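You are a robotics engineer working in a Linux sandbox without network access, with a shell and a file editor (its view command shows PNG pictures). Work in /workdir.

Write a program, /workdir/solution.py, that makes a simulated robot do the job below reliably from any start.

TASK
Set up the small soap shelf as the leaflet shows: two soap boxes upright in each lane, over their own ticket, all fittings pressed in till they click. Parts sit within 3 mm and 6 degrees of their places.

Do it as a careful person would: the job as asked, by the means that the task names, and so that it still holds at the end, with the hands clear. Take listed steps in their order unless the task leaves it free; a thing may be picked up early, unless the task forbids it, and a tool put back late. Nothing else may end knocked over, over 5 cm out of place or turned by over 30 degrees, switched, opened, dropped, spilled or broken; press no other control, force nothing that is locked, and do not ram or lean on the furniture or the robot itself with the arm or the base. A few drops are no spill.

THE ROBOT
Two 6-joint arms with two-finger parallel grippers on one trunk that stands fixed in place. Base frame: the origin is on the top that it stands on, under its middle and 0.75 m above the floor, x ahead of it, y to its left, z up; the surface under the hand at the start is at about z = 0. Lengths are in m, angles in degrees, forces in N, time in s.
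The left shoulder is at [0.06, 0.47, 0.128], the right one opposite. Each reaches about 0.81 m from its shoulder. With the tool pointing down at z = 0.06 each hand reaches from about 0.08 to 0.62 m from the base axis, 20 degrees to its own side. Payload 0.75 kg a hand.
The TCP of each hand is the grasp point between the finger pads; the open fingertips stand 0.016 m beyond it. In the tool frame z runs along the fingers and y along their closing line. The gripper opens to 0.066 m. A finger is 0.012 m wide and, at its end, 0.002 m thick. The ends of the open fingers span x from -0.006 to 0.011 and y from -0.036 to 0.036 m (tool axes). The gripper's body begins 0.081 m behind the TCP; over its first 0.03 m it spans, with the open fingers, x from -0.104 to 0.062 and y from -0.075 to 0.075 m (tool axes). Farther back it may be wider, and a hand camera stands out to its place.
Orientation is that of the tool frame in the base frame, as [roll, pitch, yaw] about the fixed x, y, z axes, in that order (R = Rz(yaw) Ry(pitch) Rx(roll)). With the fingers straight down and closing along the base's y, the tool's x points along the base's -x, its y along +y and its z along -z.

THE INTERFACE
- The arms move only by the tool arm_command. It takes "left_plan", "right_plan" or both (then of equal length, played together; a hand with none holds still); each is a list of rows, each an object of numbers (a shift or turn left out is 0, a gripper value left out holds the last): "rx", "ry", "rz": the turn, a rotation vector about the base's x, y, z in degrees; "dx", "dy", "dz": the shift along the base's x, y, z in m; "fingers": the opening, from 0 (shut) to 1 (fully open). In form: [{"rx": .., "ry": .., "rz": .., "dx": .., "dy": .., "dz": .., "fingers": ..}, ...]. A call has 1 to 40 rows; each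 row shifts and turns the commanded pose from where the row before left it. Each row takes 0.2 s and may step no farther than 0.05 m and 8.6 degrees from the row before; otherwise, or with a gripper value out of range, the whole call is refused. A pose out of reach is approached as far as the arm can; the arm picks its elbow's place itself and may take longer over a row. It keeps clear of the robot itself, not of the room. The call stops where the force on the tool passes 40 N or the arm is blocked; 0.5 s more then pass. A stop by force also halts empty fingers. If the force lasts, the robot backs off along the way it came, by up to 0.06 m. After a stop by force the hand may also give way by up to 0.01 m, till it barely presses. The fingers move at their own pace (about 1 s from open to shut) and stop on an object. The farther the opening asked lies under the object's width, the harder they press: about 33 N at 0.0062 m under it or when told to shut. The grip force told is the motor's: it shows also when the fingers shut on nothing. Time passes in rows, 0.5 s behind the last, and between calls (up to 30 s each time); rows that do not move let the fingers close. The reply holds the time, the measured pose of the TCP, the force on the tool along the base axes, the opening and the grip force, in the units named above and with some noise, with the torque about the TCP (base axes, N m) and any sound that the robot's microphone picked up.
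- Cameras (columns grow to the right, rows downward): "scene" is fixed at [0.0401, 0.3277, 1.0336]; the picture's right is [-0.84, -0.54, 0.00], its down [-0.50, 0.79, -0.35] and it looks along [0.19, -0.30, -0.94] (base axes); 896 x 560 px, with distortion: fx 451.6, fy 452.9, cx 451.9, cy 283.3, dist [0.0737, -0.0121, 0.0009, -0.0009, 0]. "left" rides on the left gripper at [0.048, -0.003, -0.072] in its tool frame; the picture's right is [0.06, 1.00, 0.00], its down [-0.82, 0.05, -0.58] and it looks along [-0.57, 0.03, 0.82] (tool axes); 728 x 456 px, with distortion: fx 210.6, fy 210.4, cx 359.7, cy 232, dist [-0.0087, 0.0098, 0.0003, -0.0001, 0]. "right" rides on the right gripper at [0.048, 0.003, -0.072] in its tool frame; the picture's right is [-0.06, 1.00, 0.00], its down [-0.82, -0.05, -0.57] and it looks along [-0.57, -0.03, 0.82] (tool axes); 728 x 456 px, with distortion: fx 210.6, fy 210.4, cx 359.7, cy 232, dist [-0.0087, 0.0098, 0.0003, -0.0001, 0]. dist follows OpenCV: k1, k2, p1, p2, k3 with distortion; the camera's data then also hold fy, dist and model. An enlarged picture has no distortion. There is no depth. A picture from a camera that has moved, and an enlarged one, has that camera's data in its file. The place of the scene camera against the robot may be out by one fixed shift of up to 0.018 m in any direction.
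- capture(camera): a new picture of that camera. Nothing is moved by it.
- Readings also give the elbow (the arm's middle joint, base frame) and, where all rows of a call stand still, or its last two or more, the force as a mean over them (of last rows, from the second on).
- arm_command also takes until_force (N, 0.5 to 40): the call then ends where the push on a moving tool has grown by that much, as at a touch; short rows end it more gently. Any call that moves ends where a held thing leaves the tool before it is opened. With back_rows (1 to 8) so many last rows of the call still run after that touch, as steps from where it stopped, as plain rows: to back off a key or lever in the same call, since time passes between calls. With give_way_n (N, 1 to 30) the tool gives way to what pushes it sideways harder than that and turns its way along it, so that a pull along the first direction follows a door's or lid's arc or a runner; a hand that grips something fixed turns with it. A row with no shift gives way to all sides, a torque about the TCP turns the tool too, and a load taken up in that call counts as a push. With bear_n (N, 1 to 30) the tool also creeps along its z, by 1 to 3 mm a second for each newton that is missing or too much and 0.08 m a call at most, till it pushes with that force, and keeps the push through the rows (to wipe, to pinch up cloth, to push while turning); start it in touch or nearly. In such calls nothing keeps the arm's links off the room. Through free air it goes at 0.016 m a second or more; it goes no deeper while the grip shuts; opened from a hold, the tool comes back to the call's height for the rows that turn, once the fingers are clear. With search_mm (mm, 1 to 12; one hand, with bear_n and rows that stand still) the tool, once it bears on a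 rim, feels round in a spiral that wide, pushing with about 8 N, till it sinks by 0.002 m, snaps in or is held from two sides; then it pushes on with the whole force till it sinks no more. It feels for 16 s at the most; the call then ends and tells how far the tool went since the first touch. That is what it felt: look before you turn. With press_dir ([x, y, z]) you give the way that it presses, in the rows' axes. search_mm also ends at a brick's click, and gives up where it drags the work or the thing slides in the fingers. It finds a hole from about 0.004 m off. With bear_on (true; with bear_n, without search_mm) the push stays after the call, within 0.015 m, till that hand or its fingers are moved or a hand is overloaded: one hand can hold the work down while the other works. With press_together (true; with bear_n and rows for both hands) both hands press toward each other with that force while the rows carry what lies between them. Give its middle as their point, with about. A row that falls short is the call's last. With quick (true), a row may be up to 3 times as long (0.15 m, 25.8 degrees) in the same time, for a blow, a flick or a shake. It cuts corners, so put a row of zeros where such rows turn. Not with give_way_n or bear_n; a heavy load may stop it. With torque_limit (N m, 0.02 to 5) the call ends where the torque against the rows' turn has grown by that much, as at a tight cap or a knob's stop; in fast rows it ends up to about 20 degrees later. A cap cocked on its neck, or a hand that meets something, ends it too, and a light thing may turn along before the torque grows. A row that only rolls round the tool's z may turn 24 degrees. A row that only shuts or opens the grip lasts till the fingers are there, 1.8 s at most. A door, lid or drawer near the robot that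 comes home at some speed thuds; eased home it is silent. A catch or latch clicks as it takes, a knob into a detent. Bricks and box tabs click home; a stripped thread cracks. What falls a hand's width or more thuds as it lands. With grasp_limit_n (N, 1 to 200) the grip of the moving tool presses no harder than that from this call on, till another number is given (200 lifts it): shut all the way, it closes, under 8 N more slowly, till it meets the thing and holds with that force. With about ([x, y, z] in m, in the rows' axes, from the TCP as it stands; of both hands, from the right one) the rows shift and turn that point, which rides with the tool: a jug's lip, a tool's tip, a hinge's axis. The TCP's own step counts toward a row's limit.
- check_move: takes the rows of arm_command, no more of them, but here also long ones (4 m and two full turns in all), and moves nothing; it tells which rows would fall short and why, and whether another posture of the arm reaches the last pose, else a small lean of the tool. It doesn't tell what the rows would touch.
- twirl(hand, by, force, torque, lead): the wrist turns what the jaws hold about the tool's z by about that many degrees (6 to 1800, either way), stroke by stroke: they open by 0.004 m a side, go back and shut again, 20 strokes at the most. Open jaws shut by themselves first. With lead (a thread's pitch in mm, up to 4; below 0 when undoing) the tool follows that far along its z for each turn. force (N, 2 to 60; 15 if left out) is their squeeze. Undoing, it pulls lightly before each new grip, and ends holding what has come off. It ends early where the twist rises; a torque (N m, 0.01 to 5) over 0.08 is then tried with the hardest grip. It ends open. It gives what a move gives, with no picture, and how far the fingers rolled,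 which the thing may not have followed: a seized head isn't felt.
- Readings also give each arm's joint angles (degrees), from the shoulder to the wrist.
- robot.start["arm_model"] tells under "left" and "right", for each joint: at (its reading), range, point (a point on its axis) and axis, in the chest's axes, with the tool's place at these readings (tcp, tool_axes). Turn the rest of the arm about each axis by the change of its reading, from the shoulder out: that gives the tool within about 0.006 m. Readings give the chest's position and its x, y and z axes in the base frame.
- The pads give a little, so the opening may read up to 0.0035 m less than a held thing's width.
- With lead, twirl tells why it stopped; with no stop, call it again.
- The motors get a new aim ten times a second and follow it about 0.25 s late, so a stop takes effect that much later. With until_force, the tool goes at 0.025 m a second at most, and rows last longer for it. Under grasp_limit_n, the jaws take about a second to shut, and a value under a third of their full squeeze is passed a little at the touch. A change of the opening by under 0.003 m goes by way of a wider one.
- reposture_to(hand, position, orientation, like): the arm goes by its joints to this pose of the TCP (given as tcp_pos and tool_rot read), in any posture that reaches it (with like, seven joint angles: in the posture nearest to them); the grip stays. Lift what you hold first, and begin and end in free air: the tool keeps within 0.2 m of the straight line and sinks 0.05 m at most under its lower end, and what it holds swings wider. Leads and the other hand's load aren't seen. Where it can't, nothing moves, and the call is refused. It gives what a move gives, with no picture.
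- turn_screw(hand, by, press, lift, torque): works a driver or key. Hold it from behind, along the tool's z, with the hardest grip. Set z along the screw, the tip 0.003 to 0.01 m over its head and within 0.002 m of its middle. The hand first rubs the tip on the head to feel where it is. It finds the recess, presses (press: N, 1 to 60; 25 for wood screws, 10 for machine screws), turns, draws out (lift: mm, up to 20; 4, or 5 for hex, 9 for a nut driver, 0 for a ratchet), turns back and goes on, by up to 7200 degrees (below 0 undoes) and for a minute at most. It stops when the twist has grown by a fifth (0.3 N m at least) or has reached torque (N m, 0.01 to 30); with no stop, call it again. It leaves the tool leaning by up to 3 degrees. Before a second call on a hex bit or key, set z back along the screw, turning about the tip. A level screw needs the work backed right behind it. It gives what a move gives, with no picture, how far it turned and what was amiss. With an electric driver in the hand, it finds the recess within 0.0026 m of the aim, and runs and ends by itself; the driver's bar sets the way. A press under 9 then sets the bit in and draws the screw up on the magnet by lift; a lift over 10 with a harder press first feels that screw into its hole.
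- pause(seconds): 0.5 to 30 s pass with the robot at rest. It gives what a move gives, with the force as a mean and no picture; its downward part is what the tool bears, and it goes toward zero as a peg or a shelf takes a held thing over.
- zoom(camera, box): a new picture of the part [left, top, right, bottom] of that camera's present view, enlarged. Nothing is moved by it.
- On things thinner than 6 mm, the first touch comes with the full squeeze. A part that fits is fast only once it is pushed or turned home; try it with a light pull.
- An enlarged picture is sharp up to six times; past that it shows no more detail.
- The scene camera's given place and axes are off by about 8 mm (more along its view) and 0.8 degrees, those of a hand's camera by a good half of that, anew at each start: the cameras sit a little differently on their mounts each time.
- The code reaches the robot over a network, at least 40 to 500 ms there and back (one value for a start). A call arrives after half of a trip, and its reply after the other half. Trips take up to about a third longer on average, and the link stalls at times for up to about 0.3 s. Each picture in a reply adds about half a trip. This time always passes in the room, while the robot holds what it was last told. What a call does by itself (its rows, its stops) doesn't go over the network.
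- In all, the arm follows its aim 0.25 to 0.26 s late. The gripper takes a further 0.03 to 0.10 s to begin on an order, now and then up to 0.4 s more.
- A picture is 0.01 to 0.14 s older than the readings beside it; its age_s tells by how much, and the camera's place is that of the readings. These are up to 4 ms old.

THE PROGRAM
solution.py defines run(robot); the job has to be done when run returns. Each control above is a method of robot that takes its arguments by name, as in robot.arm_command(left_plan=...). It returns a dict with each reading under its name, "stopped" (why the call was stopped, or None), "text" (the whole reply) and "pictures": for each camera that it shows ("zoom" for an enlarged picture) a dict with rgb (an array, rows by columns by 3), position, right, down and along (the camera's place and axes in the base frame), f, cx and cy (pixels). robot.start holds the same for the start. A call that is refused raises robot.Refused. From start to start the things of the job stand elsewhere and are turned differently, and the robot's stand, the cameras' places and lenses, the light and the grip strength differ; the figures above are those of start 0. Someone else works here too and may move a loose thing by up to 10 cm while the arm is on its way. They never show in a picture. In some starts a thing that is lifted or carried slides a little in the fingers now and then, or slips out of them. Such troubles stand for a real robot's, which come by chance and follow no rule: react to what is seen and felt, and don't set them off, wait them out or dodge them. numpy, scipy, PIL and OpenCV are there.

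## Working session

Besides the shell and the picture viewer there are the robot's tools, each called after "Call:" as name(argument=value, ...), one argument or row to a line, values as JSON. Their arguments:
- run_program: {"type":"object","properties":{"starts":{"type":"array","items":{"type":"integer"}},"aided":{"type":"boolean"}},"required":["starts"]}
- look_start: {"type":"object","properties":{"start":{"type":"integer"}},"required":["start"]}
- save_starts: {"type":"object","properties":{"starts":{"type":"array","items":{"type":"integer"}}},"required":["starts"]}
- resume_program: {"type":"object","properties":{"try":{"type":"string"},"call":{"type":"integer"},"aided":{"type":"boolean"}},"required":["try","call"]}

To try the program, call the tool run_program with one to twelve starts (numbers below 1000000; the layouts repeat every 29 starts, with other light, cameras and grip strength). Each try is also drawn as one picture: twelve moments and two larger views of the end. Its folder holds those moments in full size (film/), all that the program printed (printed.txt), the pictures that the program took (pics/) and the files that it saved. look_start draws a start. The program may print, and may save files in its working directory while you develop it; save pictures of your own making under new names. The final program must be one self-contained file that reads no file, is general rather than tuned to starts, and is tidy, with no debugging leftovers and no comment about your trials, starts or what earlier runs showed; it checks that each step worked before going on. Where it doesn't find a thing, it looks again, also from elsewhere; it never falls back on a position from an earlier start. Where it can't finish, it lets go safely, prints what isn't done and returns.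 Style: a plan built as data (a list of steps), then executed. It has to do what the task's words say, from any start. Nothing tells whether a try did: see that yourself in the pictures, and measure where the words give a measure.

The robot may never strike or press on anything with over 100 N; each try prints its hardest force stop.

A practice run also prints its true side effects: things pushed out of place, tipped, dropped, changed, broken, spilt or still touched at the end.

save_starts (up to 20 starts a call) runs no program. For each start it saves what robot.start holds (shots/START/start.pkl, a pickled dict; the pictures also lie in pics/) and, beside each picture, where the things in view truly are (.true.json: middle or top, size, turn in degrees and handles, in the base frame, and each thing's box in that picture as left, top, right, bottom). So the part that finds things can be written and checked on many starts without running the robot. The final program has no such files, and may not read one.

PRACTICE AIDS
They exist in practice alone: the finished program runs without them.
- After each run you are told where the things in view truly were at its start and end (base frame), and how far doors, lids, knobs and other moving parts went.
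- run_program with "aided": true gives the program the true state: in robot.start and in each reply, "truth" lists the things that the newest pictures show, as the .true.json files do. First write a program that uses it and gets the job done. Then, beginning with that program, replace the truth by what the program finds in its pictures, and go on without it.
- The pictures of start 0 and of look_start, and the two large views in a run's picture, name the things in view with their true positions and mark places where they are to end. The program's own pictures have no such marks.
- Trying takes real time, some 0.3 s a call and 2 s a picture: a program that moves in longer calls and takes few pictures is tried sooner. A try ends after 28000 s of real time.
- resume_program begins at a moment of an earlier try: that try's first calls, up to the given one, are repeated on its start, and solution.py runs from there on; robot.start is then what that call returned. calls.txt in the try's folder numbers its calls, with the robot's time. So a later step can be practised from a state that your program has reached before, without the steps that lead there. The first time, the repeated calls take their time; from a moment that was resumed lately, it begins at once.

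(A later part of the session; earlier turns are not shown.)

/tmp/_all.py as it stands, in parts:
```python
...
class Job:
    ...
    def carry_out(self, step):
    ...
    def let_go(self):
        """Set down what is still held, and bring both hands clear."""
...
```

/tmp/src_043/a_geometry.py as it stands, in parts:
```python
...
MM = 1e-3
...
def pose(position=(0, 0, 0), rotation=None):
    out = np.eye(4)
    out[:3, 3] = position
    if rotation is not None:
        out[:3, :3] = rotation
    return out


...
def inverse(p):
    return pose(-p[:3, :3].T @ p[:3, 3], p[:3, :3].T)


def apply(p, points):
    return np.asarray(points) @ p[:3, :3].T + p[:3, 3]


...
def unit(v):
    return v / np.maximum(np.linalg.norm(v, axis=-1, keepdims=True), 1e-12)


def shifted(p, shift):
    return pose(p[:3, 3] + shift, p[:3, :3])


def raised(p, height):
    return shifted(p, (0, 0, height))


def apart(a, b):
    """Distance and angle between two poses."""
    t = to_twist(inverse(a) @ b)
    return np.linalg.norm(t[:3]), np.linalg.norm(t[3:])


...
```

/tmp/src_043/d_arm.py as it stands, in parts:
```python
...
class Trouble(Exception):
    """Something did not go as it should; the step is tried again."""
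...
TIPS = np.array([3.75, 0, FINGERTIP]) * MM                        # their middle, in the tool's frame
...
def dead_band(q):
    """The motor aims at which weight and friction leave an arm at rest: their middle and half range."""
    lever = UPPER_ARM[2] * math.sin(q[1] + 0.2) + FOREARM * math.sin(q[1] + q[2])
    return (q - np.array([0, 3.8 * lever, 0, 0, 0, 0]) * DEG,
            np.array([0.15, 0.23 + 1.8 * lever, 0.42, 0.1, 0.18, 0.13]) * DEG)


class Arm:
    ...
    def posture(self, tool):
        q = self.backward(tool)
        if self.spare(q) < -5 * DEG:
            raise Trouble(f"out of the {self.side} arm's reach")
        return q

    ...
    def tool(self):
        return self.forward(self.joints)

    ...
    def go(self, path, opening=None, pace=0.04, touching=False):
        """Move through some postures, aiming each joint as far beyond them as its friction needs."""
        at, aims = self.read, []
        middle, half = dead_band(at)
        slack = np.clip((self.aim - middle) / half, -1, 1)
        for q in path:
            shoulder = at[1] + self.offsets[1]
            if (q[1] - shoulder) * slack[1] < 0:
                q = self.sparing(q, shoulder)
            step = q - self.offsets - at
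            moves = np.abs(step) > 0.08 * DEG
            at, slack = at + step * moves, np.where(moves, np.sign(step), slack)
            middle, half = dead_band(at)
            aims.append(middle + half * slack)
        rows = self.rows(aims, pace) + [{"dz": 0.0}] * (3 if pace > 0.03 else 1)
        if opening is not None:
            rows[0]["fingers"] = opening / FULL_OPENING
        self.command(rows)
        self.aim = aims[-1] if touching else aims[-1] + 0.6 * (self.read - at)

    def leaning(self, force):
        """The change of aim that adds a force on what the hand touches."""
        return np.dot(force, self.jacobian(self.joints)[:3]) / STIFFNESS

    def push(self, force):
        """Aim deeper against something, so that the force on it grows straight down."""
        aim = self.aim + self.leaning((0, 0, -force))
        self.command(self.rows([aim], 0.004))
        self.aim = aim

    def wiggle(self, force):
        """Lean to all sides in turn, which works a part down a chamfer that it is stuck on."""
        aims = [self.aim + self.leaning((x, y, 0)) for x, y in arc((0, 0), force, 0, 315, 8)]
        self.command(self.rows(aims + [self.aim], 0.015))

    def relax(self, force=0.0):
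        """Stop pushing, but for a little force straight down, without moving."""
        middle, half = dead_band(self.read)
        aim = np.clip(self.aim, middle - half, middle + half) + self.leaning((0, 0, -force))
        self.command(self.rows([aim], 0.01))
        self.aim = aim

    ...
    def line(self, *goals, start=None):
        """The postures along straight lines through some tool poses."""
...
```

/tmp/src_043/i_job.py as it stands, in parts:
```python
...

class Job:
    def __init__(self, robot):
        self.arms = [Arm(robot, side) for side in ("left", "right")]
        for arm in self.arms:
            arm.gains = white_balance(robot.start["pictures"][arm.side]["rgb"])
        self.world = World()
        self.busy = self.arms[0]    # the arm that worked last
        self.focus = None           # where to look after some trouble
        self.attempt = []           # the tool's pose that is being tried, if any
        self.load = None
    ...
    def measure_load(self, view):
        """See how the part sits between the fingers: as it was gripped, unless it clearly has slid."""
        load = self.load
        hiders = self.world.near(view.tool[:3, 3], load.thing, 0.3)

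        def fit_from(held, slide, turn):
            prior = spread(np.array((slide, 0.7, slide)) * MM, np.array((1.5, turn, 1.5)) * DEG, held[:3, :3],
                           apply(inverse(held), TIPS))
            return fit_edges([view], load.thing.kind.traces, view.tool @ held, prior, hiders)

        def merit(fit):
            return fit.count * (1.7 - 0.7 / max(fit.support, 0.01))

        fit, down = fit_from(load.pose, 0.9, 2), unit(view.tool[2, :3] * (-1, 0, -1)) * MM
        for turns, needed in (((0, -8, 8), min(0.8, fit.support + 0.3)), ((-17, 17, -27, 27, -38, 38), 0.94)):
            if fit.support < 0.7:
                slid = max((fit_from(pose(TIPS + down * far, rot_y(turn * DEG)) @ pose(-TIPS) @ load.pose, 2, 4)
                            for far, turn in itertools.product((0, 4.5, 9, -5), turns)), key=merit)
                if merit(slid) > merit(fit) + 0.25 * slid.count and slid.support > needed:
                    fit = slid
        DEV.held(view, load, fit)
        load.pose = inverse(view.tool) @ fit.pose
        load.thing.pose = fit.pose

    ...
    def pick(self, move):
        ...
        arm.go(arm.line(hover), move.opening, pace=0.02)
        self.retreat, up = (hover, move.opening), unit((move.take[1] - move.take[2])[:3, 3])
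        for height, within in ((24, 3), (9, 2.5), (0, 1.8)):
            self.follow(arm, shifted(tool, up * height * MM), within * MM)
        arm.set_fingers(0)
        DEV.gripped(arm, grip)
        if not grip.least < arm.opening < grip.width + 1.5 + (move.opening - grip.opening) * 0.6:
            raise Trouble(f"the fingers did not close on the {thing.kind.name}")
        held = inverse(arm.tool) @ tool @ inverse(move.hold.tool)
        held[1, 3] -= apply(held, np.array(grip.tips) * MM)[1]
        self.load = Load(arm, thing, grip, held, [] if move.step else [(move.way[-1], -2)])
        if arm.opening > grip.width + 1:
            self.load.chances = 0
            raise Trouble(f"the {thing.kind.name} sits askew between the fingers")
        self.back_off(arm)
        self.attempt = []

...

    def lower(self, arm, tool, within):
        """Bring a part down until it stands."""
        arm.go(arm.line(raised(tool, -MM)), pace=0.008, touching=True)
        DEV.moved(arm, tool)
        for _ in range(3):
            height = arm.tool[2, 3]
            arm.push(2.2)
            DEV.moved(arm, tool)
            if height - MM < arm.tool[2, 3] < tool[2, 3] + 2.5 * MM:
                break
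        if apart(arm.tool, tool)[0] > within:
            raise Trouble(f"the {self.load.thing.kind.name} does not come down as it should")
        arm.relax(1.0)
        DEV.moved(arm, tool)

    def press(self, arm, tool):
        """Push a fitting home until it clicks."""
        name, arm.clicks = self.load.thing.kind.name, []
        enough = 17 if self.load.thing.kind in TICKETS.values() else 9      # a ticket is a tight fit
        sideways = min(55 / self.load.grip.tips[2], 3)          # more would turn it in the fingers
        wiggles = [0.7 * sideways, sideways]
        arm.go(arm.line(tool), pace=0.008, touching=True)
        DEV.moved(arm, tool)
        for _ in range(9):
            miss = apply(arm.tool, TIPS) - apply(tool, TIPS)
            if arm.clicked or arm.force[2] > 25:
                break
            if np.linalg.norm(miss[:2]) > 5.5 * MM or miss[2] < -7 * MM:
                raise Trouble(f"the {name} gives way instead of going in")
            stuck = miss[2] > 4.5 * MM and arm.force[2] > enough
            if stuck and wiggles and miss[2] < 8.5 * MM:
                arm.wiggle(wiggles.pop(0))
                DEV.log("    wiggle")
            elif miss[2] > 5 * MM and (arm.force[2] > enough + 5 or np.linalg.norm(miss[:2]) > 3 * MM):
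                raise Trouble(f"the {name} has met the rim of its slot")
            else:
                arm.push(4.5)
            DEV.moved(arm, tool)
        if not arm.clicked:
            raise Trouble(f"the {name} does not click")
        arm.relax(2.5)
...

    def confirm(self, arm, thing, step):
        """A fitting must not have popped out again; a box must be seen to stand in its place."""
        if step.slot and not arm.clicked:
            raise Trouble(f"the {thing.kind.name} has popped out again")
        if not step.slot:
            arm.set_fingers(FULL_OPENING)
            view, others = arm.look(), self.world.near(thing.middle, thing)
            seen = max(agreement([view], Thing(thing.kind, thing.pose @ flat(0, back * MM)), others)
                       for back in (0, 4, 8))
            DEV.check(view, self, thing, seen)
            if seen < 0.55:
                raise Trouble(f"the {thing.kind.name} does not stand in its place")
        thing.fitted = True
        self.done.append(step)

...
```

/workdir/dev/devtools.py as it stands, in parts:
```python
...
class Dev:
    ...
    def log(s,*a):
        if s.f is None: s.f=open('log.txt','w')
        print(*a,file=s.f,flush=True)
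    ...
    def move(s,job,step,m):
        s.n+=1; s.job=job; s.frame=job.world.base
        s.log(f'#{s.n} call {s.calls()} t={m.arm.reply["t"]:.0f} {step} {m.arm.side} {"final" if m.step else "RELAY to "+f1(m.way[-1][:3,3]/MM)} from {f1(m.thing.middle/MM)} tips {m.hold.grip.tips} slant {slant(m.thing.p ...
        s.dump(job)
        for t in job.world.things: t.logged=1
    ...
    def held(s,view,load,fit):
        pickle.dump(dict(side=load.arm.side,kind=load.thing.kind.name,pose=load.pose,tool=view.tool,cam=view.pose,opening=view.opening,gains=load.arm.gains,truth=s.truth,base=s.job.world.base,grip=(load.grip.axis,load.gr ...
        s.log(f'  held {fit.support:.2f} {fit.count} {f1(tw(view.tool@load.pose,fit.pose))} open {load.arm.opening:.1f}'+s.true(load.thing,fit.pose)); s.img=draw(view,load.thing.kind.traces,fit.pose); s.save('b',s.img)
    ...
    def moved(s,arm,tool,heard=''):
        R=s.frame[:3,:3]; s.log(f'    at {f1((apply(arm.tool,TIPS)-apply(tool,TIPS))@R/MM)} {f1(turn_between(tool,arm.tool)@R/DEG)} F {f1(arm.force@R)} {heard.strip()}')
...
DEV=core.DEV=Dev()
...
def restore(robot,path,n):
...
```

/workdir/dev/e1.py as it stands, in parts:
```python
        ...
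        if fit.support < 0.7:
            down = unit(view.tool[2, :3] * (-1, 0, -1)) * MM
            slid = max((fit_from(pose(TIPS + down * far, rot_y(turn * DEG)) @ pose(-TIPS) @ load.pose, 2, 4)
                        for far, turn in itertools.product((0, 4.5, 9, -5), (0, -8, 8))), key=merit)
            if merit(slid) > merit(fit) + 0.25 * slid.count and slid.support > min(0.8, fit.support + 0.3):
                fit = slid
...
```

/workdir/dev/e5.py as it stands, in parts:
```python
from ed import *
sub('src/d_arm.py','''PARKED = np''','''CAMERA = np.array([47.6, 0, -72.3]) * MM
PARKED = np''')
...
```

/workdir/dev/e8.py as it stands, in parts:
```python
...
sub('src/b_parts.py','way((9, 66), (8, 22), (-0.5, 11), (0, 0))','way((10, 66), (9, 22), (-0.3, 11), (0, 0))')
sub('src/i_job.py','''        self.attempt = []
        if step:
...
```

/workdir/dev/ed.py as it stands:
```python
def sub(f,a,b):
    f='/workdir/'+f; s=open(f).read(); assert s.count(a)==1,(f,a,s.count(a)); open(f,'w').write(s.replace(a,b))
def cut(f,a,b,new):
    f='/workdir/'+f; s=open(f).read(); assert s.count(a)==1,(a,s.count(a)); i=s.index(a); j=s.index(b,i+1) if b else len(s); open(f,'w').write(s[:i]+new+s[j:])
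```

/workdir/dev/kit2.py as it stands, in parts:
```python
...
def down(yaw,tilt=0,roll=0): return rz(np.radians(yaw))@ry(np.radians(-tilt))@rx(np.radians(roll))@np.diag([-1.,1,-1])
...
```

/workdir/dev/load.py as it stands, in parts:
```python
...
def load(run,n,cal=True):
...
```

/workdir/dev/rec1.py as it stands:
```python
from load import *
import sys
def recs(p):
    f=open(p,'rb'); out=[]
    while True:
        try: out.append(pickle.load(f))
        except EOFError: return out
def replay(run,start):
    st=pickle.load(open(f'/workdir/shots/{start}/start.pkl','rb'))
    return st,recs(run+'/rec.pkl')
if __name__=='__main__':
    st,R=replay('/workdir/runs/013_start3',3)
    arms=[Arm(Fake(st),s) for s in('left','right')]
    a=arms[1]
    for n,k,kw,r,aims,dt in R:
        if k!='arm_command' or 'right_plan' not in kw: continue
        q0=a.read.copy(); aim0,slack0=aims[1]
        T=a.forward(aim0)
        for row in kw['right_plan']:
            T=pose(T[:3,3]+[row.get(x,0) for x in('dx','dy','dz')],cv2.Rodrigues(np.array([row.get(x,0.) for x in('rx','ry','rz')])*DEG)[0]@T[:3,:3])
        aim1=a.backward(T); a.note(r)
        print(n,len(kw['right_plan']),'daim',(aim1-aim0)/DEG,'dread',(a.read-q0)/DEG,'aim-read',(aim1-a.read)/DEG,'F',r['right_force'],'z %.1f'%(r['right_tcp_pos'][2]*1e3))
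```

```bash
cd /workdir/dev; cat ed.py; python3 - <<'E'
from ed import *
sub('src/d_arm.py','''    def push(self, force):
        """Aim deeper against something, so that the force on it grows straight down."""
        aim = self.aim + self.leaning((0, 0, -force))
''','''    def push(self, tool, force):
        """Bear straight down with a force, from the present height over a pose."""
        middle, half = dead_band(self.posture(raised(tool, self.tool[2, 3] - tool[2, 3])) - self.offsets)
        lean = self.leaning((0, 0, -force))
        aim = middle + half * np.sign(lean.round(4)) + lean
''')
cut('src/i_job.py','    def lower(self, arm, tool, within):','    def confirm(','''    def lower(self, arm, tool, within):
        """Bring a part down until it stands."""
        arm.go(arm.line(raised(tool, -MM)), pace=0.008, touching=True)
        DEV.moved(arm, tool)
        for force in (1.5, 2.5, 3.5):
            height, pressed = arm.tool[2, 3], arm.force[2] > 10
            if not pressed:
                arm.push(tool, force)
            DEV.moved(arm, tool)
            if pressed or height - MM < arm.tool[2, 3] < tool[2, 3] + 2.5 * MM:
                break
        if apart(arm.tool, tool)[0] > within:
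            raise Trouble(f"the {self.load.thing.kind.name} does not come down as it should")
        arm.relax(1.0)
        DEV.moved(arm, tool)

    def press(self, arm, tool):
        """Push a fitting home until it clicks."""
        load, arm.clicks = self.load, []
        name = load.thing.kind.name
        enough = 17 if load.thing.kind in TICKETS.values() else 9       # a ticket is a tight fit
        sideways = min(55 / load.grip.tips[2], 3)                       # more would turn it in the fingers
        wiggles, force = [0.7 * sideways, sideways], 0.0
        arm.go(arm.line(tool), pace=0.008, touching=True)
        DEV.moved(arm, tool)
        for _ in range(10):
            miss = apply(arm.tool, TIPS) - apply(tool, TIPS)
            aside, high = np.linalg.norm(miss[:2]) / MM, miss[2] / MM
            if arm.clicked or arm.force[2] > 25:
                break
            if aside > 5 or high < -7:
                raise Trouble(f"the {name} gives way instead of going in")
            if wiggles and 2.5 < high < 8.5 and arm.force[2] > enough:
                arm.wiggle(wiggles.pop(0))
                DEV.log("    wiggle")
            elif high > 5 and (arm.force[2] > enough + 5 or aside > 3):
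                break
            else:
                force = max(force + 4, arm.force[2] + 2)
                arm.push(tool, force)
            DEV.moved(arm, tool)
        if not arm.clicked:
            if high > DECK - SEAT + 1:      # higher than the rim can hold it: it hangs lower than it seemed
                load.pose = centred(shifted(load.pose, -arm.tool[2, :3] * (high - DECK + SEAT + 1) * MM), load.grip)
            raise Trouble(f"the {name} has met the rim of its slot" if high > 5 else f"the {name} does not click")
        arm.relax(2.5)
        DEV.moved(arm, tool)

''')
sub('src/i_job.py','''        held = inverse(arm.tool) @ tool @ inverse(move.hold.tool)
        held[1, 3] -= apply(held, np.array(grip.tips) * MM)[1]
''','''        held = centred(inverse(arm.tool) @ tool @ inverse(move.hold.tool), grip)
''')
sub('src/i_job.py','''class Job:
''','''def centred(held, grip):
    """A part's pose in the hand, moved to where the shut fingers keep it."""
    return shifted(held, (0, -apply(held, np.array(grip.tips) * MM)[1], 0))


class Job:
''')
sub('src/i_job.py','''        fit, down = fit_from(load.pose, 0.9, 2), unit(view.tool[2, :3] * (-1, 0, -1)) * MM
''','''        down = unit(view.tool[2, :3] * (-1, 0, -1)) * MM
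        broad = load.grip.width > 10        # only then does a slight slide downwards show from above
        fit = fit_from(shifted(load.pose, down * 2), 2.5, 2) if broad else fit_from(load.pose, 0.9, 2)
''')
E
grep -n "def shifted" -A4 ../src/a_geometry.py; grep -n "def raised" -A3 ../src/a_geometry.py; cat whole.py; sed -n '/def lower/,/def confirm/p' ../src/i_job.py | tail -8
```

```text
def sub(f,a,b):
    f='/workdir/'+f; s=open(f).read(); assert s.count(a)==1,(f,a,s.count(a)); open(f,'w').write(s.replace(a,b))
def cut(f,a,b,new):
    f='/workdir/'+f; s=open(f).read(); assert s.count(a)==1,(a,s.count(a)); i=s.index(a); j=s.index(b,i+1) if b else len(s); open(f,'w').write(s[:i]+new+s[j:])
91:def shifted(p, shift):
92-    return pose(p[:3, 3] + shift, p[:3, :3])
93-
94-
95-def raised(p, height):
95:def raised(p, height):
96-    return shifted(p, (0, 0, height))
97-
98-
import sys; sys.path.insert(0,'/workdir/dev')
from devtools import *
def run(robot):
    init=Job.__init__
    def spy(s,r): init(s,r); DEV.job=s
    Job.__init__=spy
    core.run(Counted(robot)); print('cpu',round(time.process_time()))
        if not arm.clicked:
            if high > DECK - SEAT + 1:      # higher than the rim can hold it: it hangs lower than it seemed
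                load.pose = centred(shifted(load.pose, -arm.tool[2, :3] * (high - DECK + SEAT + 1) * MM), load.grip)
            raise Trouble(f"the {name} has met the rim of its slot" if high > 5 else f"the {name} does not click")
        arm.relax(2.5)
        DEV.moved(arm, tool)

    def confirm(self, arm, thing, step):
```

```bash
cd /workdir/dev; cat > mkres.sh <<'E'
#!/bin/bash
# mkres.sh RUN CALL NSTEPS
cat > /workdir/solution.py <<X
import sys; sys.path.insert(0,'/workdir/dev')
from w import *
def run(robot):
    job=restore(robot,'/workdir/runs/$1/state$2.pkl',$2)
    for step in [s for s in PLAN if s not in job.done][:$3]: job.carry_out(step)
    job.let_go()
X
E
chmod +x mkres.sh; ./mkres.sh 043_start60 480 4
```

```text
(no output)
```

Call:
resume_program(
  try="043_start60",
  call=480,
  aided=true,
)

```text
start 60: the program ran to its end; ended at 1189 s after 123 calls; force stops 0; side effects: none; picture: runs/044_start60/film.png
truly, at the start (base frame, m): slotted shelf base middle [0.24, 0.037, 0.011], turned -160.0 degrees; lavender soap box middle [0.463, -0.243, 0.026], turned -72.0 degrees; lavender soap box middle [0.371, -0.396, 0.026], turned -177.0 degrees; olive soap box middle [0.39, -0.156, 0.026], turned -105.0 degrees; olive soap box middle [0.591, -0.274, 0.026], turned 50.0 degrees; orange soap box middle [0.254, -0.318, 0.026], turned 4.0 degrees; orange soap box middle [0.215, -0.248, 0.026], turned -14.0 degrees; lane divider middle [0.138, 0.267, 0.023], turned 13.0 degrees; lane divider middle [0.428, 0.454, 0.023], turned 175.0 degrees; lane divider middle [0.372, 0.371, 0.023], turned -159.0 degrees; lane divider middle [0.257, 0.408, 0.023], turned -57.0 degrees; back stop middle [0.558, 0.314, 0.028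], turned -134.0 degrees; lavender price ticket middle [0.43, 0.26, 0.016], turned -38.0 degrees; front fence middle [0.619, 0.386, 0.014], turned 80.0 degrees; back stop middle [0.555, 0.463, 0.028], turned -114.0 degrees; olive price ticket middle [0.286, -0.163, 0.016], turned 7.0 degrees
truly, at the end (base frame, m): slotted shelf base middle [0.24, 0.037, 0.011], turned -160.0 degrees; lavender soap box middle [0.315, 0.084, 0.047], turned 20.0 degrees; lavender soap box middle [0.325, 0.052, 0.047], turned -160.0 degrees; olive soap box middle [0.235, 0.055, 0.047], turned 20.0 degrees; olive soap box middle [0.246, 0.025, 0.047], turned -160.0 degrees; orange soap box middle [0.167, 0.0, 0.047], turned 20.0 degrees; orange soap box middle [0.156, 0.028, 0.047], turned 20.0 degrees; lane divider middle [0.363, 0.066, 0.037], turned 20.0 degrees; lane divider middle [0.284, 0.038, 0.037], turned 19.0 degrees; lane divider middle [0.205, 0.01, 0.037], turned -160.0 degrees; lane divider middle [0.126, -0.018, 0.037], turned -160.0 degrees; front fence middle [0.149, 0.043, 0.028], turned -161.0 degrees; back stop middle [0.176, -0.033, 0.042], turned -160.0 degrees; lavender price ticket middle [0.297, 0.127, 0.03], turned -160.0 degrees; front fence middle [0.228, 0.071, 0.028], turned -161.0 degrees; back stop middle [0.334, 0.024, 0.042], turned -160.0 degrees
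At the back stop at 84, 44.4 mm on the base: the back stop gives way instead of going in.
At the back stop at 84, 44.4 mm on the base: the back stop has slid in the fingers.
At the back stop at 84, 44.4 mm on the base: the back stop has popped out again.
```

```bash
cd /workdir/dev; cut -c1-150 ../runs/044_start60/log.txt; sed -i 's/trace(.\.\.\/runs\/.+sys.argv\[1\],/trace("..\/runs\/"+sys.argv[1],/' t75.py; python3 t75.py 044_start60 480 491 500 left stop
```

```text
#1 call 480 t=948 the back stop at 84, 44.4 mm on the base left final from [550.0 319.3 28.0] tips (0, 9, 37) slant 20/20
  seen 0.99 172 [0.3 -1.4 -0.5 -0.5 -0.1 1.7] | true-mine [-1.0 4.5 0.5] yaw -0.8 tilt 0 vs 0.5
    at [1.2 0.2 -0.8] [0.1 -0.1 -0.1] F [-0.7 0.1 2.9] 
    at [1.3 0.8 0.4] [0.2 -0.1 -0.4] F [-0.3 0.7 2.1] 
    at [-0.6 0.7 -0.4] [0.1 0.1 -0.1] F [-1.2 0.1 1.4] 
  gripped 2.9 of 4 F 25.8
  held 0.98 119 [0.2 0.8 -1.6 0.2 -0.0 -0.0] open 2.9 | true-mine [-0.7 -0.7 1.2] yaw -0.7 tilt 1 vs 0.4
  base 0.83 371 [0.2 -0.1 -1.0 -0.1 0.0 0.0]
    at [0.7 -0.4 -2.2] [-0.2 0.1 -0.1] F [0.4 1.4 2.0] 
    at [-0.7 0.8 -3.2] [-0.2 0.0 0.2] F [1.4 7.1 -0.7] 
    at [-0.6 -0.4 5.4] [1.3 -0.0 0.1] F [0.4 3.4 3.6] 
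    at [-0.6 -5.1 2.4] [-0.5 -0.3 0.1] F [0.7 2.4 2.3] 
  TROUBLE at call 494: the back stop gives way instead of going in; open 2.9 tips [172.6 -32.8 53.1]
  held 1.00 126 [0.2 5.1 -0.6 5.8 -0.3 -0.3] open 2.9 | true-mine [-0.0 -0.9 2.2] yaw -0.7 tilt 7 vs 6.1
  TROUBLE at call 498: the back stop has slid in the fingers; open 2.9 tips [178.2 -48.3 117.4]
  held 1.00 126 [0.0 0.3 -0.4 0.1 -0.1 -0.1] open 2.9 | true-mine [-0.3 -1.2 2.1] yaw 0.0 tilt 0 vs 0.1
  base 0.78 389 [0.4 -0.2 -0.9 -0.1 0.0 0.0]
    at [0.7 0.7 1.0] [0.3 -0.2 -0.3] F [-0.4 0.5 2.6] 
    at [-0.9 -1.5 -3.4] [-0.6 0.1 -0.0] F [0.5 7.2 -1.5] 
    at [-0.3 0.3 -0.9] [0.1 0.1 -0.2] F [0.9 1.2 -2.5] 
    at [0.7 -0.4 4.4] [0.2 -0.0 0.1] F [-0.2 0.3 2.5] 
    at [1.2 -2.5 3.2] [-0.3 -0.0 0.3] F [-0.2 2.9 1.5] 
    at [1.0 -3.7 1.3] [-0.6 -0.0 0.3] F [0.3 7.5 4.6] 
    >> call 508 arm_command  : snap
    at [0.4 -3.8 -0.5] [-0.5 -0.2 0.1] F [-0.1 11.5 16.4] 
    at [0.3 -3.8 -0.4] [-0.5 -0.2 0.1] F [1.7 11.0 10.0] 
    at [0.4 -4.5 -1.3] [-0.5 -0.1 0.3] F [0.9 7.4 -0.9] released
    >> call 511 arm_command  : pop
  TROUBLE at call 511: the back stop has popped out again; open 13.9 tips [172.0 -35.7 97.4]
  world: wanting [] []
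#2 call 521 t=948 the back stop at 84, 44.4 mm on the base right final from [170.6 -29.2 42.0] tips (0, 7.5, 29) slant 5/5
  seen 0.92 160 [0.6 -0.5 -0.0 -0.3 -0.1 0.2] | true-mine [-0.5 -0.2 0.0] yaw -0.2 tilt 0 vs 0.4
    at [-2.4 1.3 -0.4] [-0.1 0.1 -0.1] F [-0.4 -1.7 3.2] 
    at [-0.9 -0.1 0.1] [-0.1 -0.1 -0.0] F [-0.4 -1.1 2.4] 
    at [-1.3 0.5 -0.4] [-0.1 0.1 -0.2] F [-0.3 -0.6 2.5] 
  gripped 2.9 of 4 F 26.1
  held 1.00 61 [0.1 -1.3 0.9 -1.2 -0.0 -0.1] open 2.9 | true-mine [0.4 -1.1 0.3] yaw 0.1 tilt 1 vs 1.5
  base 0.77 535 [0.2 -0.7 0.1 -0.3 -0.2 -0.0]
    at [0.6 -2.4 2.0] [-0.1 0.2 -0.1] F [0.3 -1.0 2.3] 
    at [0.2 -0.4 0.0] [0.2 0.0 -0.2] F [-0.7 -1.7 1.5] 
    at [-0.6 2.1 -0.6] [0.2 -0.4 -0.0] F [2.8 5.1 0.0] 
    at [-0.4 0.1 -0.2] [-0.0 -0.1 0.0] F [2.0 4.7 0.0] 
    at [-0.3 -1.5 5.1] [-0.1 0.4 0.2] F [-0.4 0.8 13.0] 
    wiggle
    at [0.3 -0.1 1.0] [0.1 0.3 0.2] F [-0.6 -1.1 4.5] 
    >> call 539 arm_command  : snap
    at [0.7 0.2 -0.5] [0.2 0.2 0.1] F [-1.7 -2.3 10.8] 
    at [0.7 0.2 -0.5] [0.2 0.2 0.1] F [0.5 -0.1 3.9] 
    at [0.2 0.5 -0.5] [0.3 0.3 0.2] F [0.9 0.7 -0.6] released
#3 call 542 t=1034 the lavender ticket at -84, -64.7 mm on the base left final from [422.1 265.0 15.5] tips (0, 1, 12) slant 0/0
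  seen 0.86 105 [0.4 -0.3 -0.2 0.3 -0.1 0.8] | true-mine [2.4 1.3 0.7] yaw 0.1 tilt 0 vs 0.3
    at [0.1 -0.2 0.9] [0.1 0.2 -0.0] F [0.3 0.4 2.4] 
    at [-0.0 0.6 0.0] [-0.1 -0.1 -0.1] F [0.8 -1.5 0.8] 
    at [-1.0 1.9 1.4] [-0.1 -0.2 -0.0] F [-0.8 0.2 2.0] 
    at [0.2 0.0 -0.4] [-0.2 -0.3 -0.1] F [0.1 0.2 1.5] 
  gripped 52.9 of 54 F 26.4
  held 1.00 52 [0.2 -0.4 -1.4 -0.0 -0.1 -0.1] open 52.9 | true-mine [-1.7 1.7 1.0] yaw 0.2 tilt 0 vs 0.4
  base 0.78 465 [1.0 -0.7 -0.3 -0.0 -0.2 -0.1]
    at [1.1 -1.1 0.7] [0.2 -0.1 0.0] F [-0.2 0.1 2.6] 
    at [0.6 -0.0 -0.1] [-0.1 -0.0 -0.1] F [1.6 -4.9 -0.1] 
    at [0.4 0.2 -0.1] [0.1 -0.1 -0.0] F [0.6 -1.8 2.1] 
    at [-0.0 -0.3 3.4] [-0.0 -0.0 -0.1] F [0.9 -2.7 8.4] 
    >> call 559 arm_command  : snap
    at [0.2 -0.3 -0.3] [-0.1 -0.1 0.2] F [-0.7 5.1 7.1] 
    at [0.2 -0.3 -0.8] [-0.1 -0.2 0.1] F [-0.3 4.7 8.2] 
    at [-1.7 -0.3 -0.8] [-0.0 -0.1 0.1] F [-0.7 1.0 -0.1] released
#4 call 562 t=1072 the olive ticket at 0, -64.7 mm on the base right final from [280.7 -159.1 15.5] tips (0, 1, 12) slant 10/10
  seen 0.82 125 [-0.2 1.5 -0.0 0.2 0.2 1.4] | far
    at [0.9 -1.1 1.6] [-0.3 -0.1 0.1] F [-1.4 -1.4 2.4] 
    at [0.9 -2.8 -0.1] [-0.2 -0.0 -0.0] F [-0.8 -1.2 2.6] 
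    at [-0.2 -0.3 -0.2] [0.2 0.1 0.0] F [-1.4 -1.2 2.1] 
    at [-0.1 -0.1 1.3] [0.3 -0.2 -0.0] F [-2.0 -1.6 2.5] 
  gripped 52.9 of 54 F 26.5
  held 1.00 79 [-0.1 -0.4 -1.4 -0.6 0.1 -0.0] open 52.9 | far
  base 0.69 242 [0.3 -0.6 0.1 -0.2 -0.1 -0.1]
    at [1.3 -0.0 -0.7] [-0.6 0.8 0.3] F [-7.5 -9.8 0.9] 
    at [-0.8 -0.4 1.0] [-0.1 -0.1 -0.0] F [7.8 9.4 -1.8] 
    at [-0.1 -0.3 4.6] [-0.2 0.0 -0.1] F [3.9 5.7 5.8] 
    at [-0.1 -0.2 2.4] [0.2 0.4 0.3] F [-0.4 -2.3 4.5] 
    >> call 579 arm_command  : snap
    at [0.4 0.7 -0.8] [0.4 0.4 0.3] F [-8.7 -15.2 10.8] 
    at [0.1 0.8 -1.0] [0.4 0.4 0.3] F [-1.1 -4.7 3.0] 
    at [0.1 1.8 -2.3] [0.5 0.4 0.3] F [-3.0 -6.2 -0.1] released
#5 call 582 t=1109 the orange ticket at 84, -64.7 mm on the base left final from [465.0 124.4 15.5] tips (0, 1, 12) slant 5/5
  seen 1.00 122 [1.7 -0.9 -0.2 0.0 0.0 0.7] | far
    at [-0.0 0.3 2.0] [-0.1 0.0 -0.1] F [-0.6 1.3 2.5] 
    at [0.1 0.7 0.7] [-0.0 0.0 0.1] F [-0.7 0.4 1.6] 
    at [0.2 0.8 1.0] [-0.1 -0.1 -0.0] F [-2.0 0.8 2.7] 
  gripped 52.9 of 54 F 26.0
  held 1.00 50 [0.2 0.3 -1.4 0.1 -0.0 -0.1] open 52.9 | far
  base 0.73 473 [0.4 -0.3 -0.6 -0.2 -0.1 0.1]
    at [-0.7 0.2 0.3] [0.4 -0.3 -0.3] F [-0.3 1.8 2.3] 
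    at [-0.7 0.6 -1.0] [-0.0 0.1 0.1] F [-0.0 1.7 1.4] 
    at [0.0 -0.1 3.8] [0.0 0.1 0.1] F [-1.4 -4.9 9.8] 
    >> call 597 arm_command  : snap
    at [0.2 -0.6 1.0] [-0.2 -0.0 0.0] F [0.1 8.6 7.7] 
    at [0.0 -0.6 0.7] [-0.3 0.1 0.1] F [-0.4 1.1 3.8] 
    at [0.3 -0.5 0.9] [-0.3 -0.0 0.1] F [-0.8 -2.7 -0.5] released
q [78.5 24.5 85.2 -3.8 51.  10.1] half [0.15 1.05 0.42 0.1  0.18 0.13] lean4.5 [0.   0.51 0.4  0.25 0.46 0.  ]
491 tips [84.7 62.3 70.4] part [85.3 53.0 62.0] 0 dq [0. 0. 0. 0. 0. 0.] aim-mid [ 0.09  0.97  0.41 -0.08 -0.16  0.13]
492 tips [83.3 54.1 58.5] part [83.5 45.2 50.0] 0 dq [ 0.01 -0.67  3.55 -0.27 -2.87  0.67] aim-mid [ 0.09 -1.22  0.48 -0.06 -0.13  0.05]
493 tips [83.4 53.2 56.1] part [83.1 44.2 47.0] 1 dq [ 0.09 -1.44  5.69 -0.66 -5.73  1.02] aim-mid [ 0.01 -0.27  0.17  0.19 -0.2  -0.13]
494 tips [83.4 48.5 53.1] part [83.1 41.1 44.0] 5 dq [-0.06 -1.1   5.3   0.2  -3.96  0.39] aim-mid [ 0.13  2.09 -0.3  -0.01  1.12  0.16]
495 tips [83.2 48.6 53.0] part [83.1 41.1 44.0] 5 dq [-0.07 -1.04  5.19  0.18 -3.81  0.49] aim-mid [ 0.14  0.97 -0.19  0.01  0.04  0.03]
496 tips [84.3 62.6 118.6] part [85.0 55.3 110.0] 6 dq [-0.13 -2.78 -5.05  0.56  7.44 -0.37] aim-mid [ 0.16  1.21 -0.53  0.05  0.19 -0.21]
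497 tips [83.1 64.6 117.5] part [83.5 56.9 109.0] 7 dq [-0.12 -2.51 -5.17  0.08  7.1  -0.48] aim-mid [ 0.14  1.05  0.39  0.04 -0.05  0.05]
498 tips [83.1 64.6 117.5] part [83.5 56.9 109.0] 7 dq [-0.12 -2.51 -5.17  0.08  7.1  -0.48] aim-mid [ 0.14  1.05  0.39  0.04 -0.05  0.05]
499 tips [83.2 64.4 116.6] part [83.5 56.9 108.0] 7 dq [-0.11 -2.5  -5.02  0.07  6.93 -0.47] aim-mid [0.14 1.04 0.15 0.05 0.12 0.04]
500 tips [81.3 63.3 117.1] part [81.5 54.4 109.0] 0 dq [ -0.63   1.44 -12.67   1.27  16.68  -1.4 ] aim-mid [-0.03  1.02  0.5  -0.12 -0.21  0.21]
```

```bash
cd /workdir/dev; python3 - <<'E'
from ed import *
sub('src/d_arm.py','''        """Bear straight down with a force, from the present height over a pose."""
        middle, half = dead_band(self.posture(raised(tool, self.tool[2, 3] - tool[2, 3])) - self.offsets)
''','''        """Aim for a pose with all friction taken up, and so far beyond as to press straight down."""
        middle, half = dead_band(self.posture(tool) - self.offsets)
''')
sub('src/d_arm.py','''            if (q[1] - shoulder) * slack[1] < 0:''','''            if (q[1] - shoulder) * slack[1] < 0 and not touching:''')
sub('src/i_job.py','''                force = max(force + 4, arm.force[2] + 2)
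                arm.push(tool, force)
''','''                arm.push(tool, force)
                force += 4
''')
sub('src/i_job.py','''wiggles, force = [0.7 * sideways, sideways], 0.0''','''wiggles, force = [0.7 * sideways, sideways], 2''')
sub('src/i_job.py','''        for force in (1.5, 2.5, 3.5):''','''        for force in (1.5, 3, 4.5):''')
E
./mkres.sh 043_start60 480 1
```

```text
(no output)
```

Call:
resume_program(
  try="043_start60",
  call=480,
  aided=true,
)

```text
start 60: the program ran to its end; ended at 989 s after 20 calls; force stops 0; side effects: none; picture: runs/045_start60/film.png
truly, at the start (base frame, m): slotted shelf base middle [0.24, 0.037, 0.011], turned -160.0 degrees; lavender soap box middle [0.463, -0.243, 0.026], turned -72.0 degrees; lavender soap box middle [0.371, -0.396, 0.026], turned -177.0 degrees; olive soap box middle [0.39, -0.156, 0.026], turned -105.0 degrees; olive soap box middle [0.591, -0.274, 0.026], turned 50.0 degrees; orange soap box middle [0.254, -0.318, 0.026], turned 4.0 degrees; orange soap box middle [0.215, -0.248, 0.026], turned -14.0 degrees; lane divider middle [0.138, 0.267, 0.023], turned 13.0 degrees; lane divider middle [0.428, 0.454, 0.023], turned 175.0 degrees; lane divider middle [0.372, 0.371, 0.023], turned -159.0 degrees; lane divider middle [0.257, 0.408, 0.023], turned -57.0 degrees; back stop middle [0.558, 0.314, 0.028], turned -134.0 degrees; lavender price ticket middle [0.43, 0.26, 0.016], turned -38.0 degrees; front fence middle [0.619, 0.386, 0.014], turned 80.0 degrees; back stop middle [0.555, 0.463, 0.028], turned -114.0 degrees; olive price ticket middle [0.286, -0.163, 0.016], turned 7.0 degrees
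truly, at the end (base frame, m): slotted shelf base middle [0.24, 0.037, 0.011], turned -160.0 degrees; lavender soap box middle [0.315, 0.084, 0.047], turned 20.0 degrees; lavender soap box middle [0.325, 0.052, 0.047], turned -160.0 degrees; olive soap box middle [0.235, 0.055, 0.047], turned 20.0 degrees; olive soap box middle [0.246, 0.025, 0.047], turned -160.0 degrees; orange soap box middle [0.167, -0.002, 0.047], turned 20.0 degrees; orange soap box middle [0.156, 0.027, 0.047], turned 20.0 degrees; lane divider middle [0.363, 0.066, 0.037], turned 20.0 degrees; lane divider middle [0.284, 0.038, 0.037], turned 19.0 degrees; lane divider middle [0.205, 0.01, 0.037], turned -160.0 degrees; lane divider middle [0.126, -0.018, 0.037], turned -160.0 degrees; front fence middle [0.149, 0.043, 0.028], turned -161.0 degrees; back stop middle [0.176, -0.033, 0.042], turned -160.0 degrees; lavender price ticket middle [0.43, 0.26, 0.016], turned -38.0 degrees; front fence middle [0.228, 0.071, 0.028], turned -161.0 degrees; back stop middle [0.334, 0.024, 0.042], turned -160.0 degrees
```

```bash
cd /workdir/dev; r=$(ls -d ../runs/*_start60 | tail -1); cut -c1-150 $r/log.txt; python3 t75.py $(basename $r) 480 491 499 left stop; ./mkres.sh 043_start64 545 1
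```

```text
#1 call 480 t=948 the back stop at 84, 44.4 mm on the base left final from [550.0 319.3 28.0] tips (0, 9, 37) slant 20/20
  seen 0.99 172 [0.2 -1.4 -0.5 -0.5 -0.1 1.6] | true-mine [-1.0 4.4 0.5] yaw -0.7 tilt 0 vs 0.5
    at [-0.2 -1.6 -0.9] [-0.1 -0.2 0.3] F [-0.7 0.1 2.8] 
    at [0.6 0.6 1.1] [-0.0 0.0 -0.1] F [-0.7 0.6 2.3] 
    at [-0.5 0.3 -0.7] [0.0 -0.2 0.1] F [-1.2 0.1 1.4] 
  gripped 2.9 of 4 F 26.2
  held 0.97 116 [0.2 0.3 -1.6 -0.0 -0.0 -0.1] open 2.9 | true-mine [0.2 -0.2 1.1] yaw 0.2 tilt 1 vs 0.2
  base 0.84 386 [0.0 -0.2 -1.2 -0.1 0.1 0.0]
    at [-0.2 -0.1 -1.1] [0.2 0.0 -0.3] F [0.7 0.3 1.8] 
    at [0.0 0.2 -3.3] [-0.3 0.2 0.2] F [0.9 7.5 -1.8] 
    at [0.5 -0.8 1.5] [0.3 -0.1 0.0] F [-0.8 -0.0 1.1] 
    >> call 494 arm_command  : snap
    at [0.1 -0.7 0.2] [0.2 -0.3 0.0] F [0.5 6.5 3.2] 
    at [0.2 -0.7 0.1] [0.2 -0.4 -0.0] F [1.2 4.0 5.3] 
    at [-0.6 -1.3 -0.6] [0.1 -0.6 0.1] F [2.0 3.7 -0.8] released
q [78.3 24.  86.1 -3.7 50.  10.1] half [0.15 1.05 0.42 0.1  0.18 0.13] lean4.5 [0.   0.51 0.4  0.24 0.47 0.  ]
491 tips [83.6 61.9 71.0] part [83.1 52.8 63.0] 1 dq [0. 0. 0. 0. 0. 0.] aim-mid [ 0.17  1.08  0.25 -0.13  0.05  0.28]
492 tips [83.9 52.8 57.8] part [84.1 43.9 49.0] 0 dq [ 0.29 -0.33  3.11 -0.55 -2.15  1.17] aim-mid [ 0.12 -1.22  0.49 -0.01 -0.21 -0.  ]
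493 tips [84.3 52.2 51.5] part [84.1 43.9 43.0] 1 dq [ 0.25 -0.3   4.51 -0.34 -4.22  1.03] aim-mid [ 0.17  1.41  0.03  0.01  0.09 -0.17]
494 tips [84.0 52.3 50.2] part [84.1 43.9 42.0] 1 dq [ 0.11 -0.16  4.53 -0.   -4.32  0.75] aim-mid [ 0.11  1.49  0.19 -0.22  0.77  0.23]
495 tips [84.0 52.2 50.2] part [84.1 43.9 42.0] 0 dq [ 0.06 -0.17  4.55  0.17 -4.35  0.59] aim-mid [ 0.15  1.32  0.39 -0.15  0.47  0.29]
496 tips [83.2 51.6 49.4] part [84.1 43.9 42.0] 0 dq [-0.11 -0.19  4.72  0.47 -4.44  0.41] aim-mid [ 0.17  0.03 -0.18 -0.3   0.09  0.18]
497 tips [83.2 53.3 96.2] part [84.1 43.9 42.0] 0 dq [-0.01 -3.12 -0.12  0.46  3.25  0.07] aim-mid [ 0.23 -1.02 -0.45 -0.25  0.24  0.19]
498 tips [83.2 53.2 96.6] part [84.1 43.9 42.0] 0 dq [-0.01 -3.16 -0.14  0.47  3.31  0.07] aim-mid [ 0.15 -0.98 -0.4  -0.1   0.12  0.13]
499 tips [83.3 53.5 97.4] part [84.1 43.9 42.0] 0 dq [-0.   -3.22 -0.18  0.44  3.31  0.09] aim-mid [ 0.14 -0.92 -0.36 -0.07  0.12  0.11]
```

Call:
resume_program(
  try="043_start64",
  call=545,
  aided=true,
)

```text
start 64: the program ran to its end; ended at 1035 s after 25 calls; force stops 0; side effects: none; picture: runs/046_start64/film.png
truly, at the start (base frame, m): slotted shelf base middle [0.403, 0.045, 0.011], turned -90.0 degrees; lavender soap box middle [0.187, -0.335, 0.026], turned 91.0 degrees; lavender soap box middle [0.452, -0.197, 0.026], turned -66.0 degrees; olive soap box middle [0.183, -0.177, 0.026], turned 18.0 degrees; olive soap box middle [0.366, -0.204, 0.026], turned -116.0 degrees; orange soap box middle [0.461, -0.3, 0.026], turned 154.0 degrees; orange soap box middle [0.579, -0.247, 0.026], turned 4.0 degrees; lane divider middle [0.222, 0.234, 0.023], turned -89.0 degrees; lane divider middle [0.459, 0.253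, 0.023], turned -80.0 degrees; lane divider middle [0.223, 0.169, 0.023], turned 70.0 degrees; lane divider middle [0.332, 0.46, 0.023], turned 95.0 degrees; front fence middle [0.166, 0.32, 0.014], turned 4.0 degrees; back stop middle [0.574, 0.499, 0.028], turned 88.0 degrees; lavender price ticket middle [0.339, 0.252, 0.016], turned -179.0 degrees; front fence middle [0.518, 0.515, 0.014], turned -98.0 degrees; back stop middle [0.618, 0.31, 0.028], turned -3.0 degrees
truly, at the end (base frame, m): slotted shelf base middle [0.402, 0.045, 0.011], turned -90.0 degrees; lavender soap box middle [0.385, 0.129, 0.047], turned 90.0 degrees; lavender soap box middle [0.416, 0.128, 0.047], turned -90.0 degrees; olive soap box middle [0.416, 0.043, 0.047], turned 91.0 degrees; olive soap box middle [0.383, 0.045, 0.047], turned 90.0 degrees; orange soap box middle [0.385, -0.039, 0.047], turned -90.0 degrees; orange soap box middle [0.415, -0.037, 0.047], turned 90.0 degrees; lane divider middle [0.416, -0.081, 0.037], turned 90.0 degrees; lane divider middle [0.416, 0.087, 0.037], turned -90.0 degrees; lane divider middle [0.416, 0.003, 0.037], turned -90.0 degrees; lane divider middle [0.416, 0.171, 0.037], turned 90.0 degrees; front fence middle [0.366, 0.045, 0.028], turned -90.0 degrees; back stop middle [0.447, 0.045, 0.042], turned -90.0 degrees; lavender price ticket middle [0.339, 0.252, 0.016], turned -179.0 degrees; front fence middle [0.366, -0.039, 0.028], turned 90.0 degrees; back stop middle [0.447, -0.039, 0.042], turned -90.0 degrees
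```

```bash
cd /workdir/dev; r=$(ls -d ../runs/*_start64 | tail -1); cut -c1-150 $r/log.txt; python3 t75.py $(basename $r) 545 557 568 right stop
```

```text
#1 call 545 t=992 the back stop at 84, 44.4 mm on the base right final from [140.0 -60.0 28.0] tips (0, 9, 37) slant 15/15
  seen 1.00 178 [-7.0 3.6 -0.4 -0.6 -0.6 -1.0] | true-mine [5.2 -2.3 0.3] yaw -0.1 tilt 0 vs 0.8
    at [1.8 -0.4 -1.1] [0.0 -0.1 -0.1] F [-0.9 0.7 1.5] 
    at [0.1 -0.7 -0.1] [-0.1 0.2 0.2] F [0.2 0.8 1.5] 
    at [0.5 -0.6 -0.9] [-0.1 -0.3 0.1] F [0.7 -0.4 1.3] 
  gripped 3.0 of 4 F 25.9
  held 0.98 120 [-0.9 0.2 -1.0 -0.3 -0.6 -0.4] open 3.0 | true-mine [-0.0 -0.1 0.3] yaw 0.4 tilt 4 vs 3.1
  base 0.77 325 [1.6 0.3 0.0 0.1 -0.6 -0.3]
    at [-1.4 0.8 2.6] [0.5 0.4 -0.3] F [7.3 -5.6 -0.8] 
    at [-1.3 0.7 2.3] [0.4 0.3 0.2] F [2.8 -2.0 0.1] 
    at [1.4 -1.9 -2.1] [-0.3 -0.4 0.1] F [-0.5 0.0 1.0] 
    at [-0.8 -1.3 0.5] [-0.2 0.1 0.2] F [7.7 -6.5 -1.8] 
    at [1.4 -0.9 -0.5] [-0.2 -0.4 -0.1] F [-8.5 7.3 -0.8] 
    at [-0.4 -1.1 -0.3] [-0.2 -0.0 0.0] F [-6.0 5.1 -0.7] 
    at [-0.7 0.3 4.6] [0.3 0.3 -0.1] F [0.1 -2.8 4.8] 
    >> call 564 arm_command  : snap
    at [-0.6 0.0 -0.6] [-0.1 0.3 -0.2] F [-2.4 2.9 3.1] 
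    at [-0.6 0.0 -0.6] [-0.2 0.4 -0.2] F [-2.0 1.4 6.6] 
    at [-1.7 0.6 -0.6] [-0.1 0.6 -0.1] F [-3.0 3.0 0.0] released
q [ 50.6  46.2  45.6 -12.   78.1  51.2] half [0.15 1.23 0.42 0.1  0.18 0.13] lean4.5 [0.   0.58 0.38 1.04 0.24 0.  ]
557 tips [84.6 62.3 75.2] part [82.0 55.0 67.0] 2 dq [0. 0. 0. 0. 0. 0.] aim-mid [-0.15  1.31 -0.43 -0.05 -0.05 -0.27]
558 tips [84.7 62.2 74.9] part [83.0 55.0 67.0] 1 dq [-0.01  0.06 -0.07  0.04  0.09 -0.5 ] aim-mid [-0.15  1.29 -0.39  0.14  0.27 -0.1 ]
559 tips [87.4 59.7 70.5] part [85.0 52.0 63.0] 1 dq [-0.03  0.07  0.63  0.16  0.36 -0.48] aim-mid [-0.14  1.28  0.18  0.1   0.17 -0.11]
560 tips [85.2 60.3 73.2] part [83.0 53.0 65.0] 1 dq [-0.02  0.19 -0.09  0.4   0.51 -0.57] aim-mid [-0.14  1.23 -0.37 -0.    0.11 -0.07]
561 tips [87.4 51.3 61.1] part [86.0 44.0 53.0] 1 dq [ 0.7  -1.43  5.23 -0.3  -2.56  1.12] aim-mid [ 0.13 -1.23  0.41 -0.04 -0.34  0.1 ]
562 tips [85.7 51.1 61.4] part [84.0 43.0 54.0] 1 dq [ 0.74 -1.44  5.2  -0.06 -2.84  1.09] aim-mid [ 0.12 -1.21  0.42  0.07 -0.23  0.12]
563 tips [85.5 52.9 55.3] part [84.0 45.0 47.0] 1 dq [ 0.64 -1.43  6.44 -0.25 -4.59  1.47] aim-mid [-0.17  1.59  0.58 -0.1  -0.31  0.07]
564 tips [85.6 52.6 50.1] part [84.0 45.0 42.0] 0 dq [ 0.55 -1.05  6.67  0.05 -4.95  1.54] aim-mid [ 0.07  1.46  0.52  0.27  0.51 -0.13]
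565 tips [85.6 52.6 50.1] part [84.0 45.0 42.0] 0 dq [ 0.5  -1.08  6.69  0.2  -4.98  1.45] aim-mid [ 0.12  1.56  0.61  0.51  0.34 -0.04]
566 tips [84.6 53.1 50.1] part [84.0 45.0 42.0] 0 dq [ 0.5  -0.97  6.52  0.24 -5.13  1.43] aim-mid [-0.   -0.1   0.17 -0.04  0.15  0.02]
567 tips [86.1 52.8 93.8] part [84.0 45.0 42.0] 0 dq [ 0.43 -2.01  0.06  0.61  2.37 -0.69] aim-mid [ 0.18 -1.31  0.48  0.11  0.11 -0.05]
568 tips [86.2 52.6 94.1] part [84.0 45.0 42.0] 0 dq [ 0.44 -2.08  0.12  0.61  2.38 -0.68] aim-mid [ 0.14 -1.15  0.35  0.1   0.11 -0.06]
```

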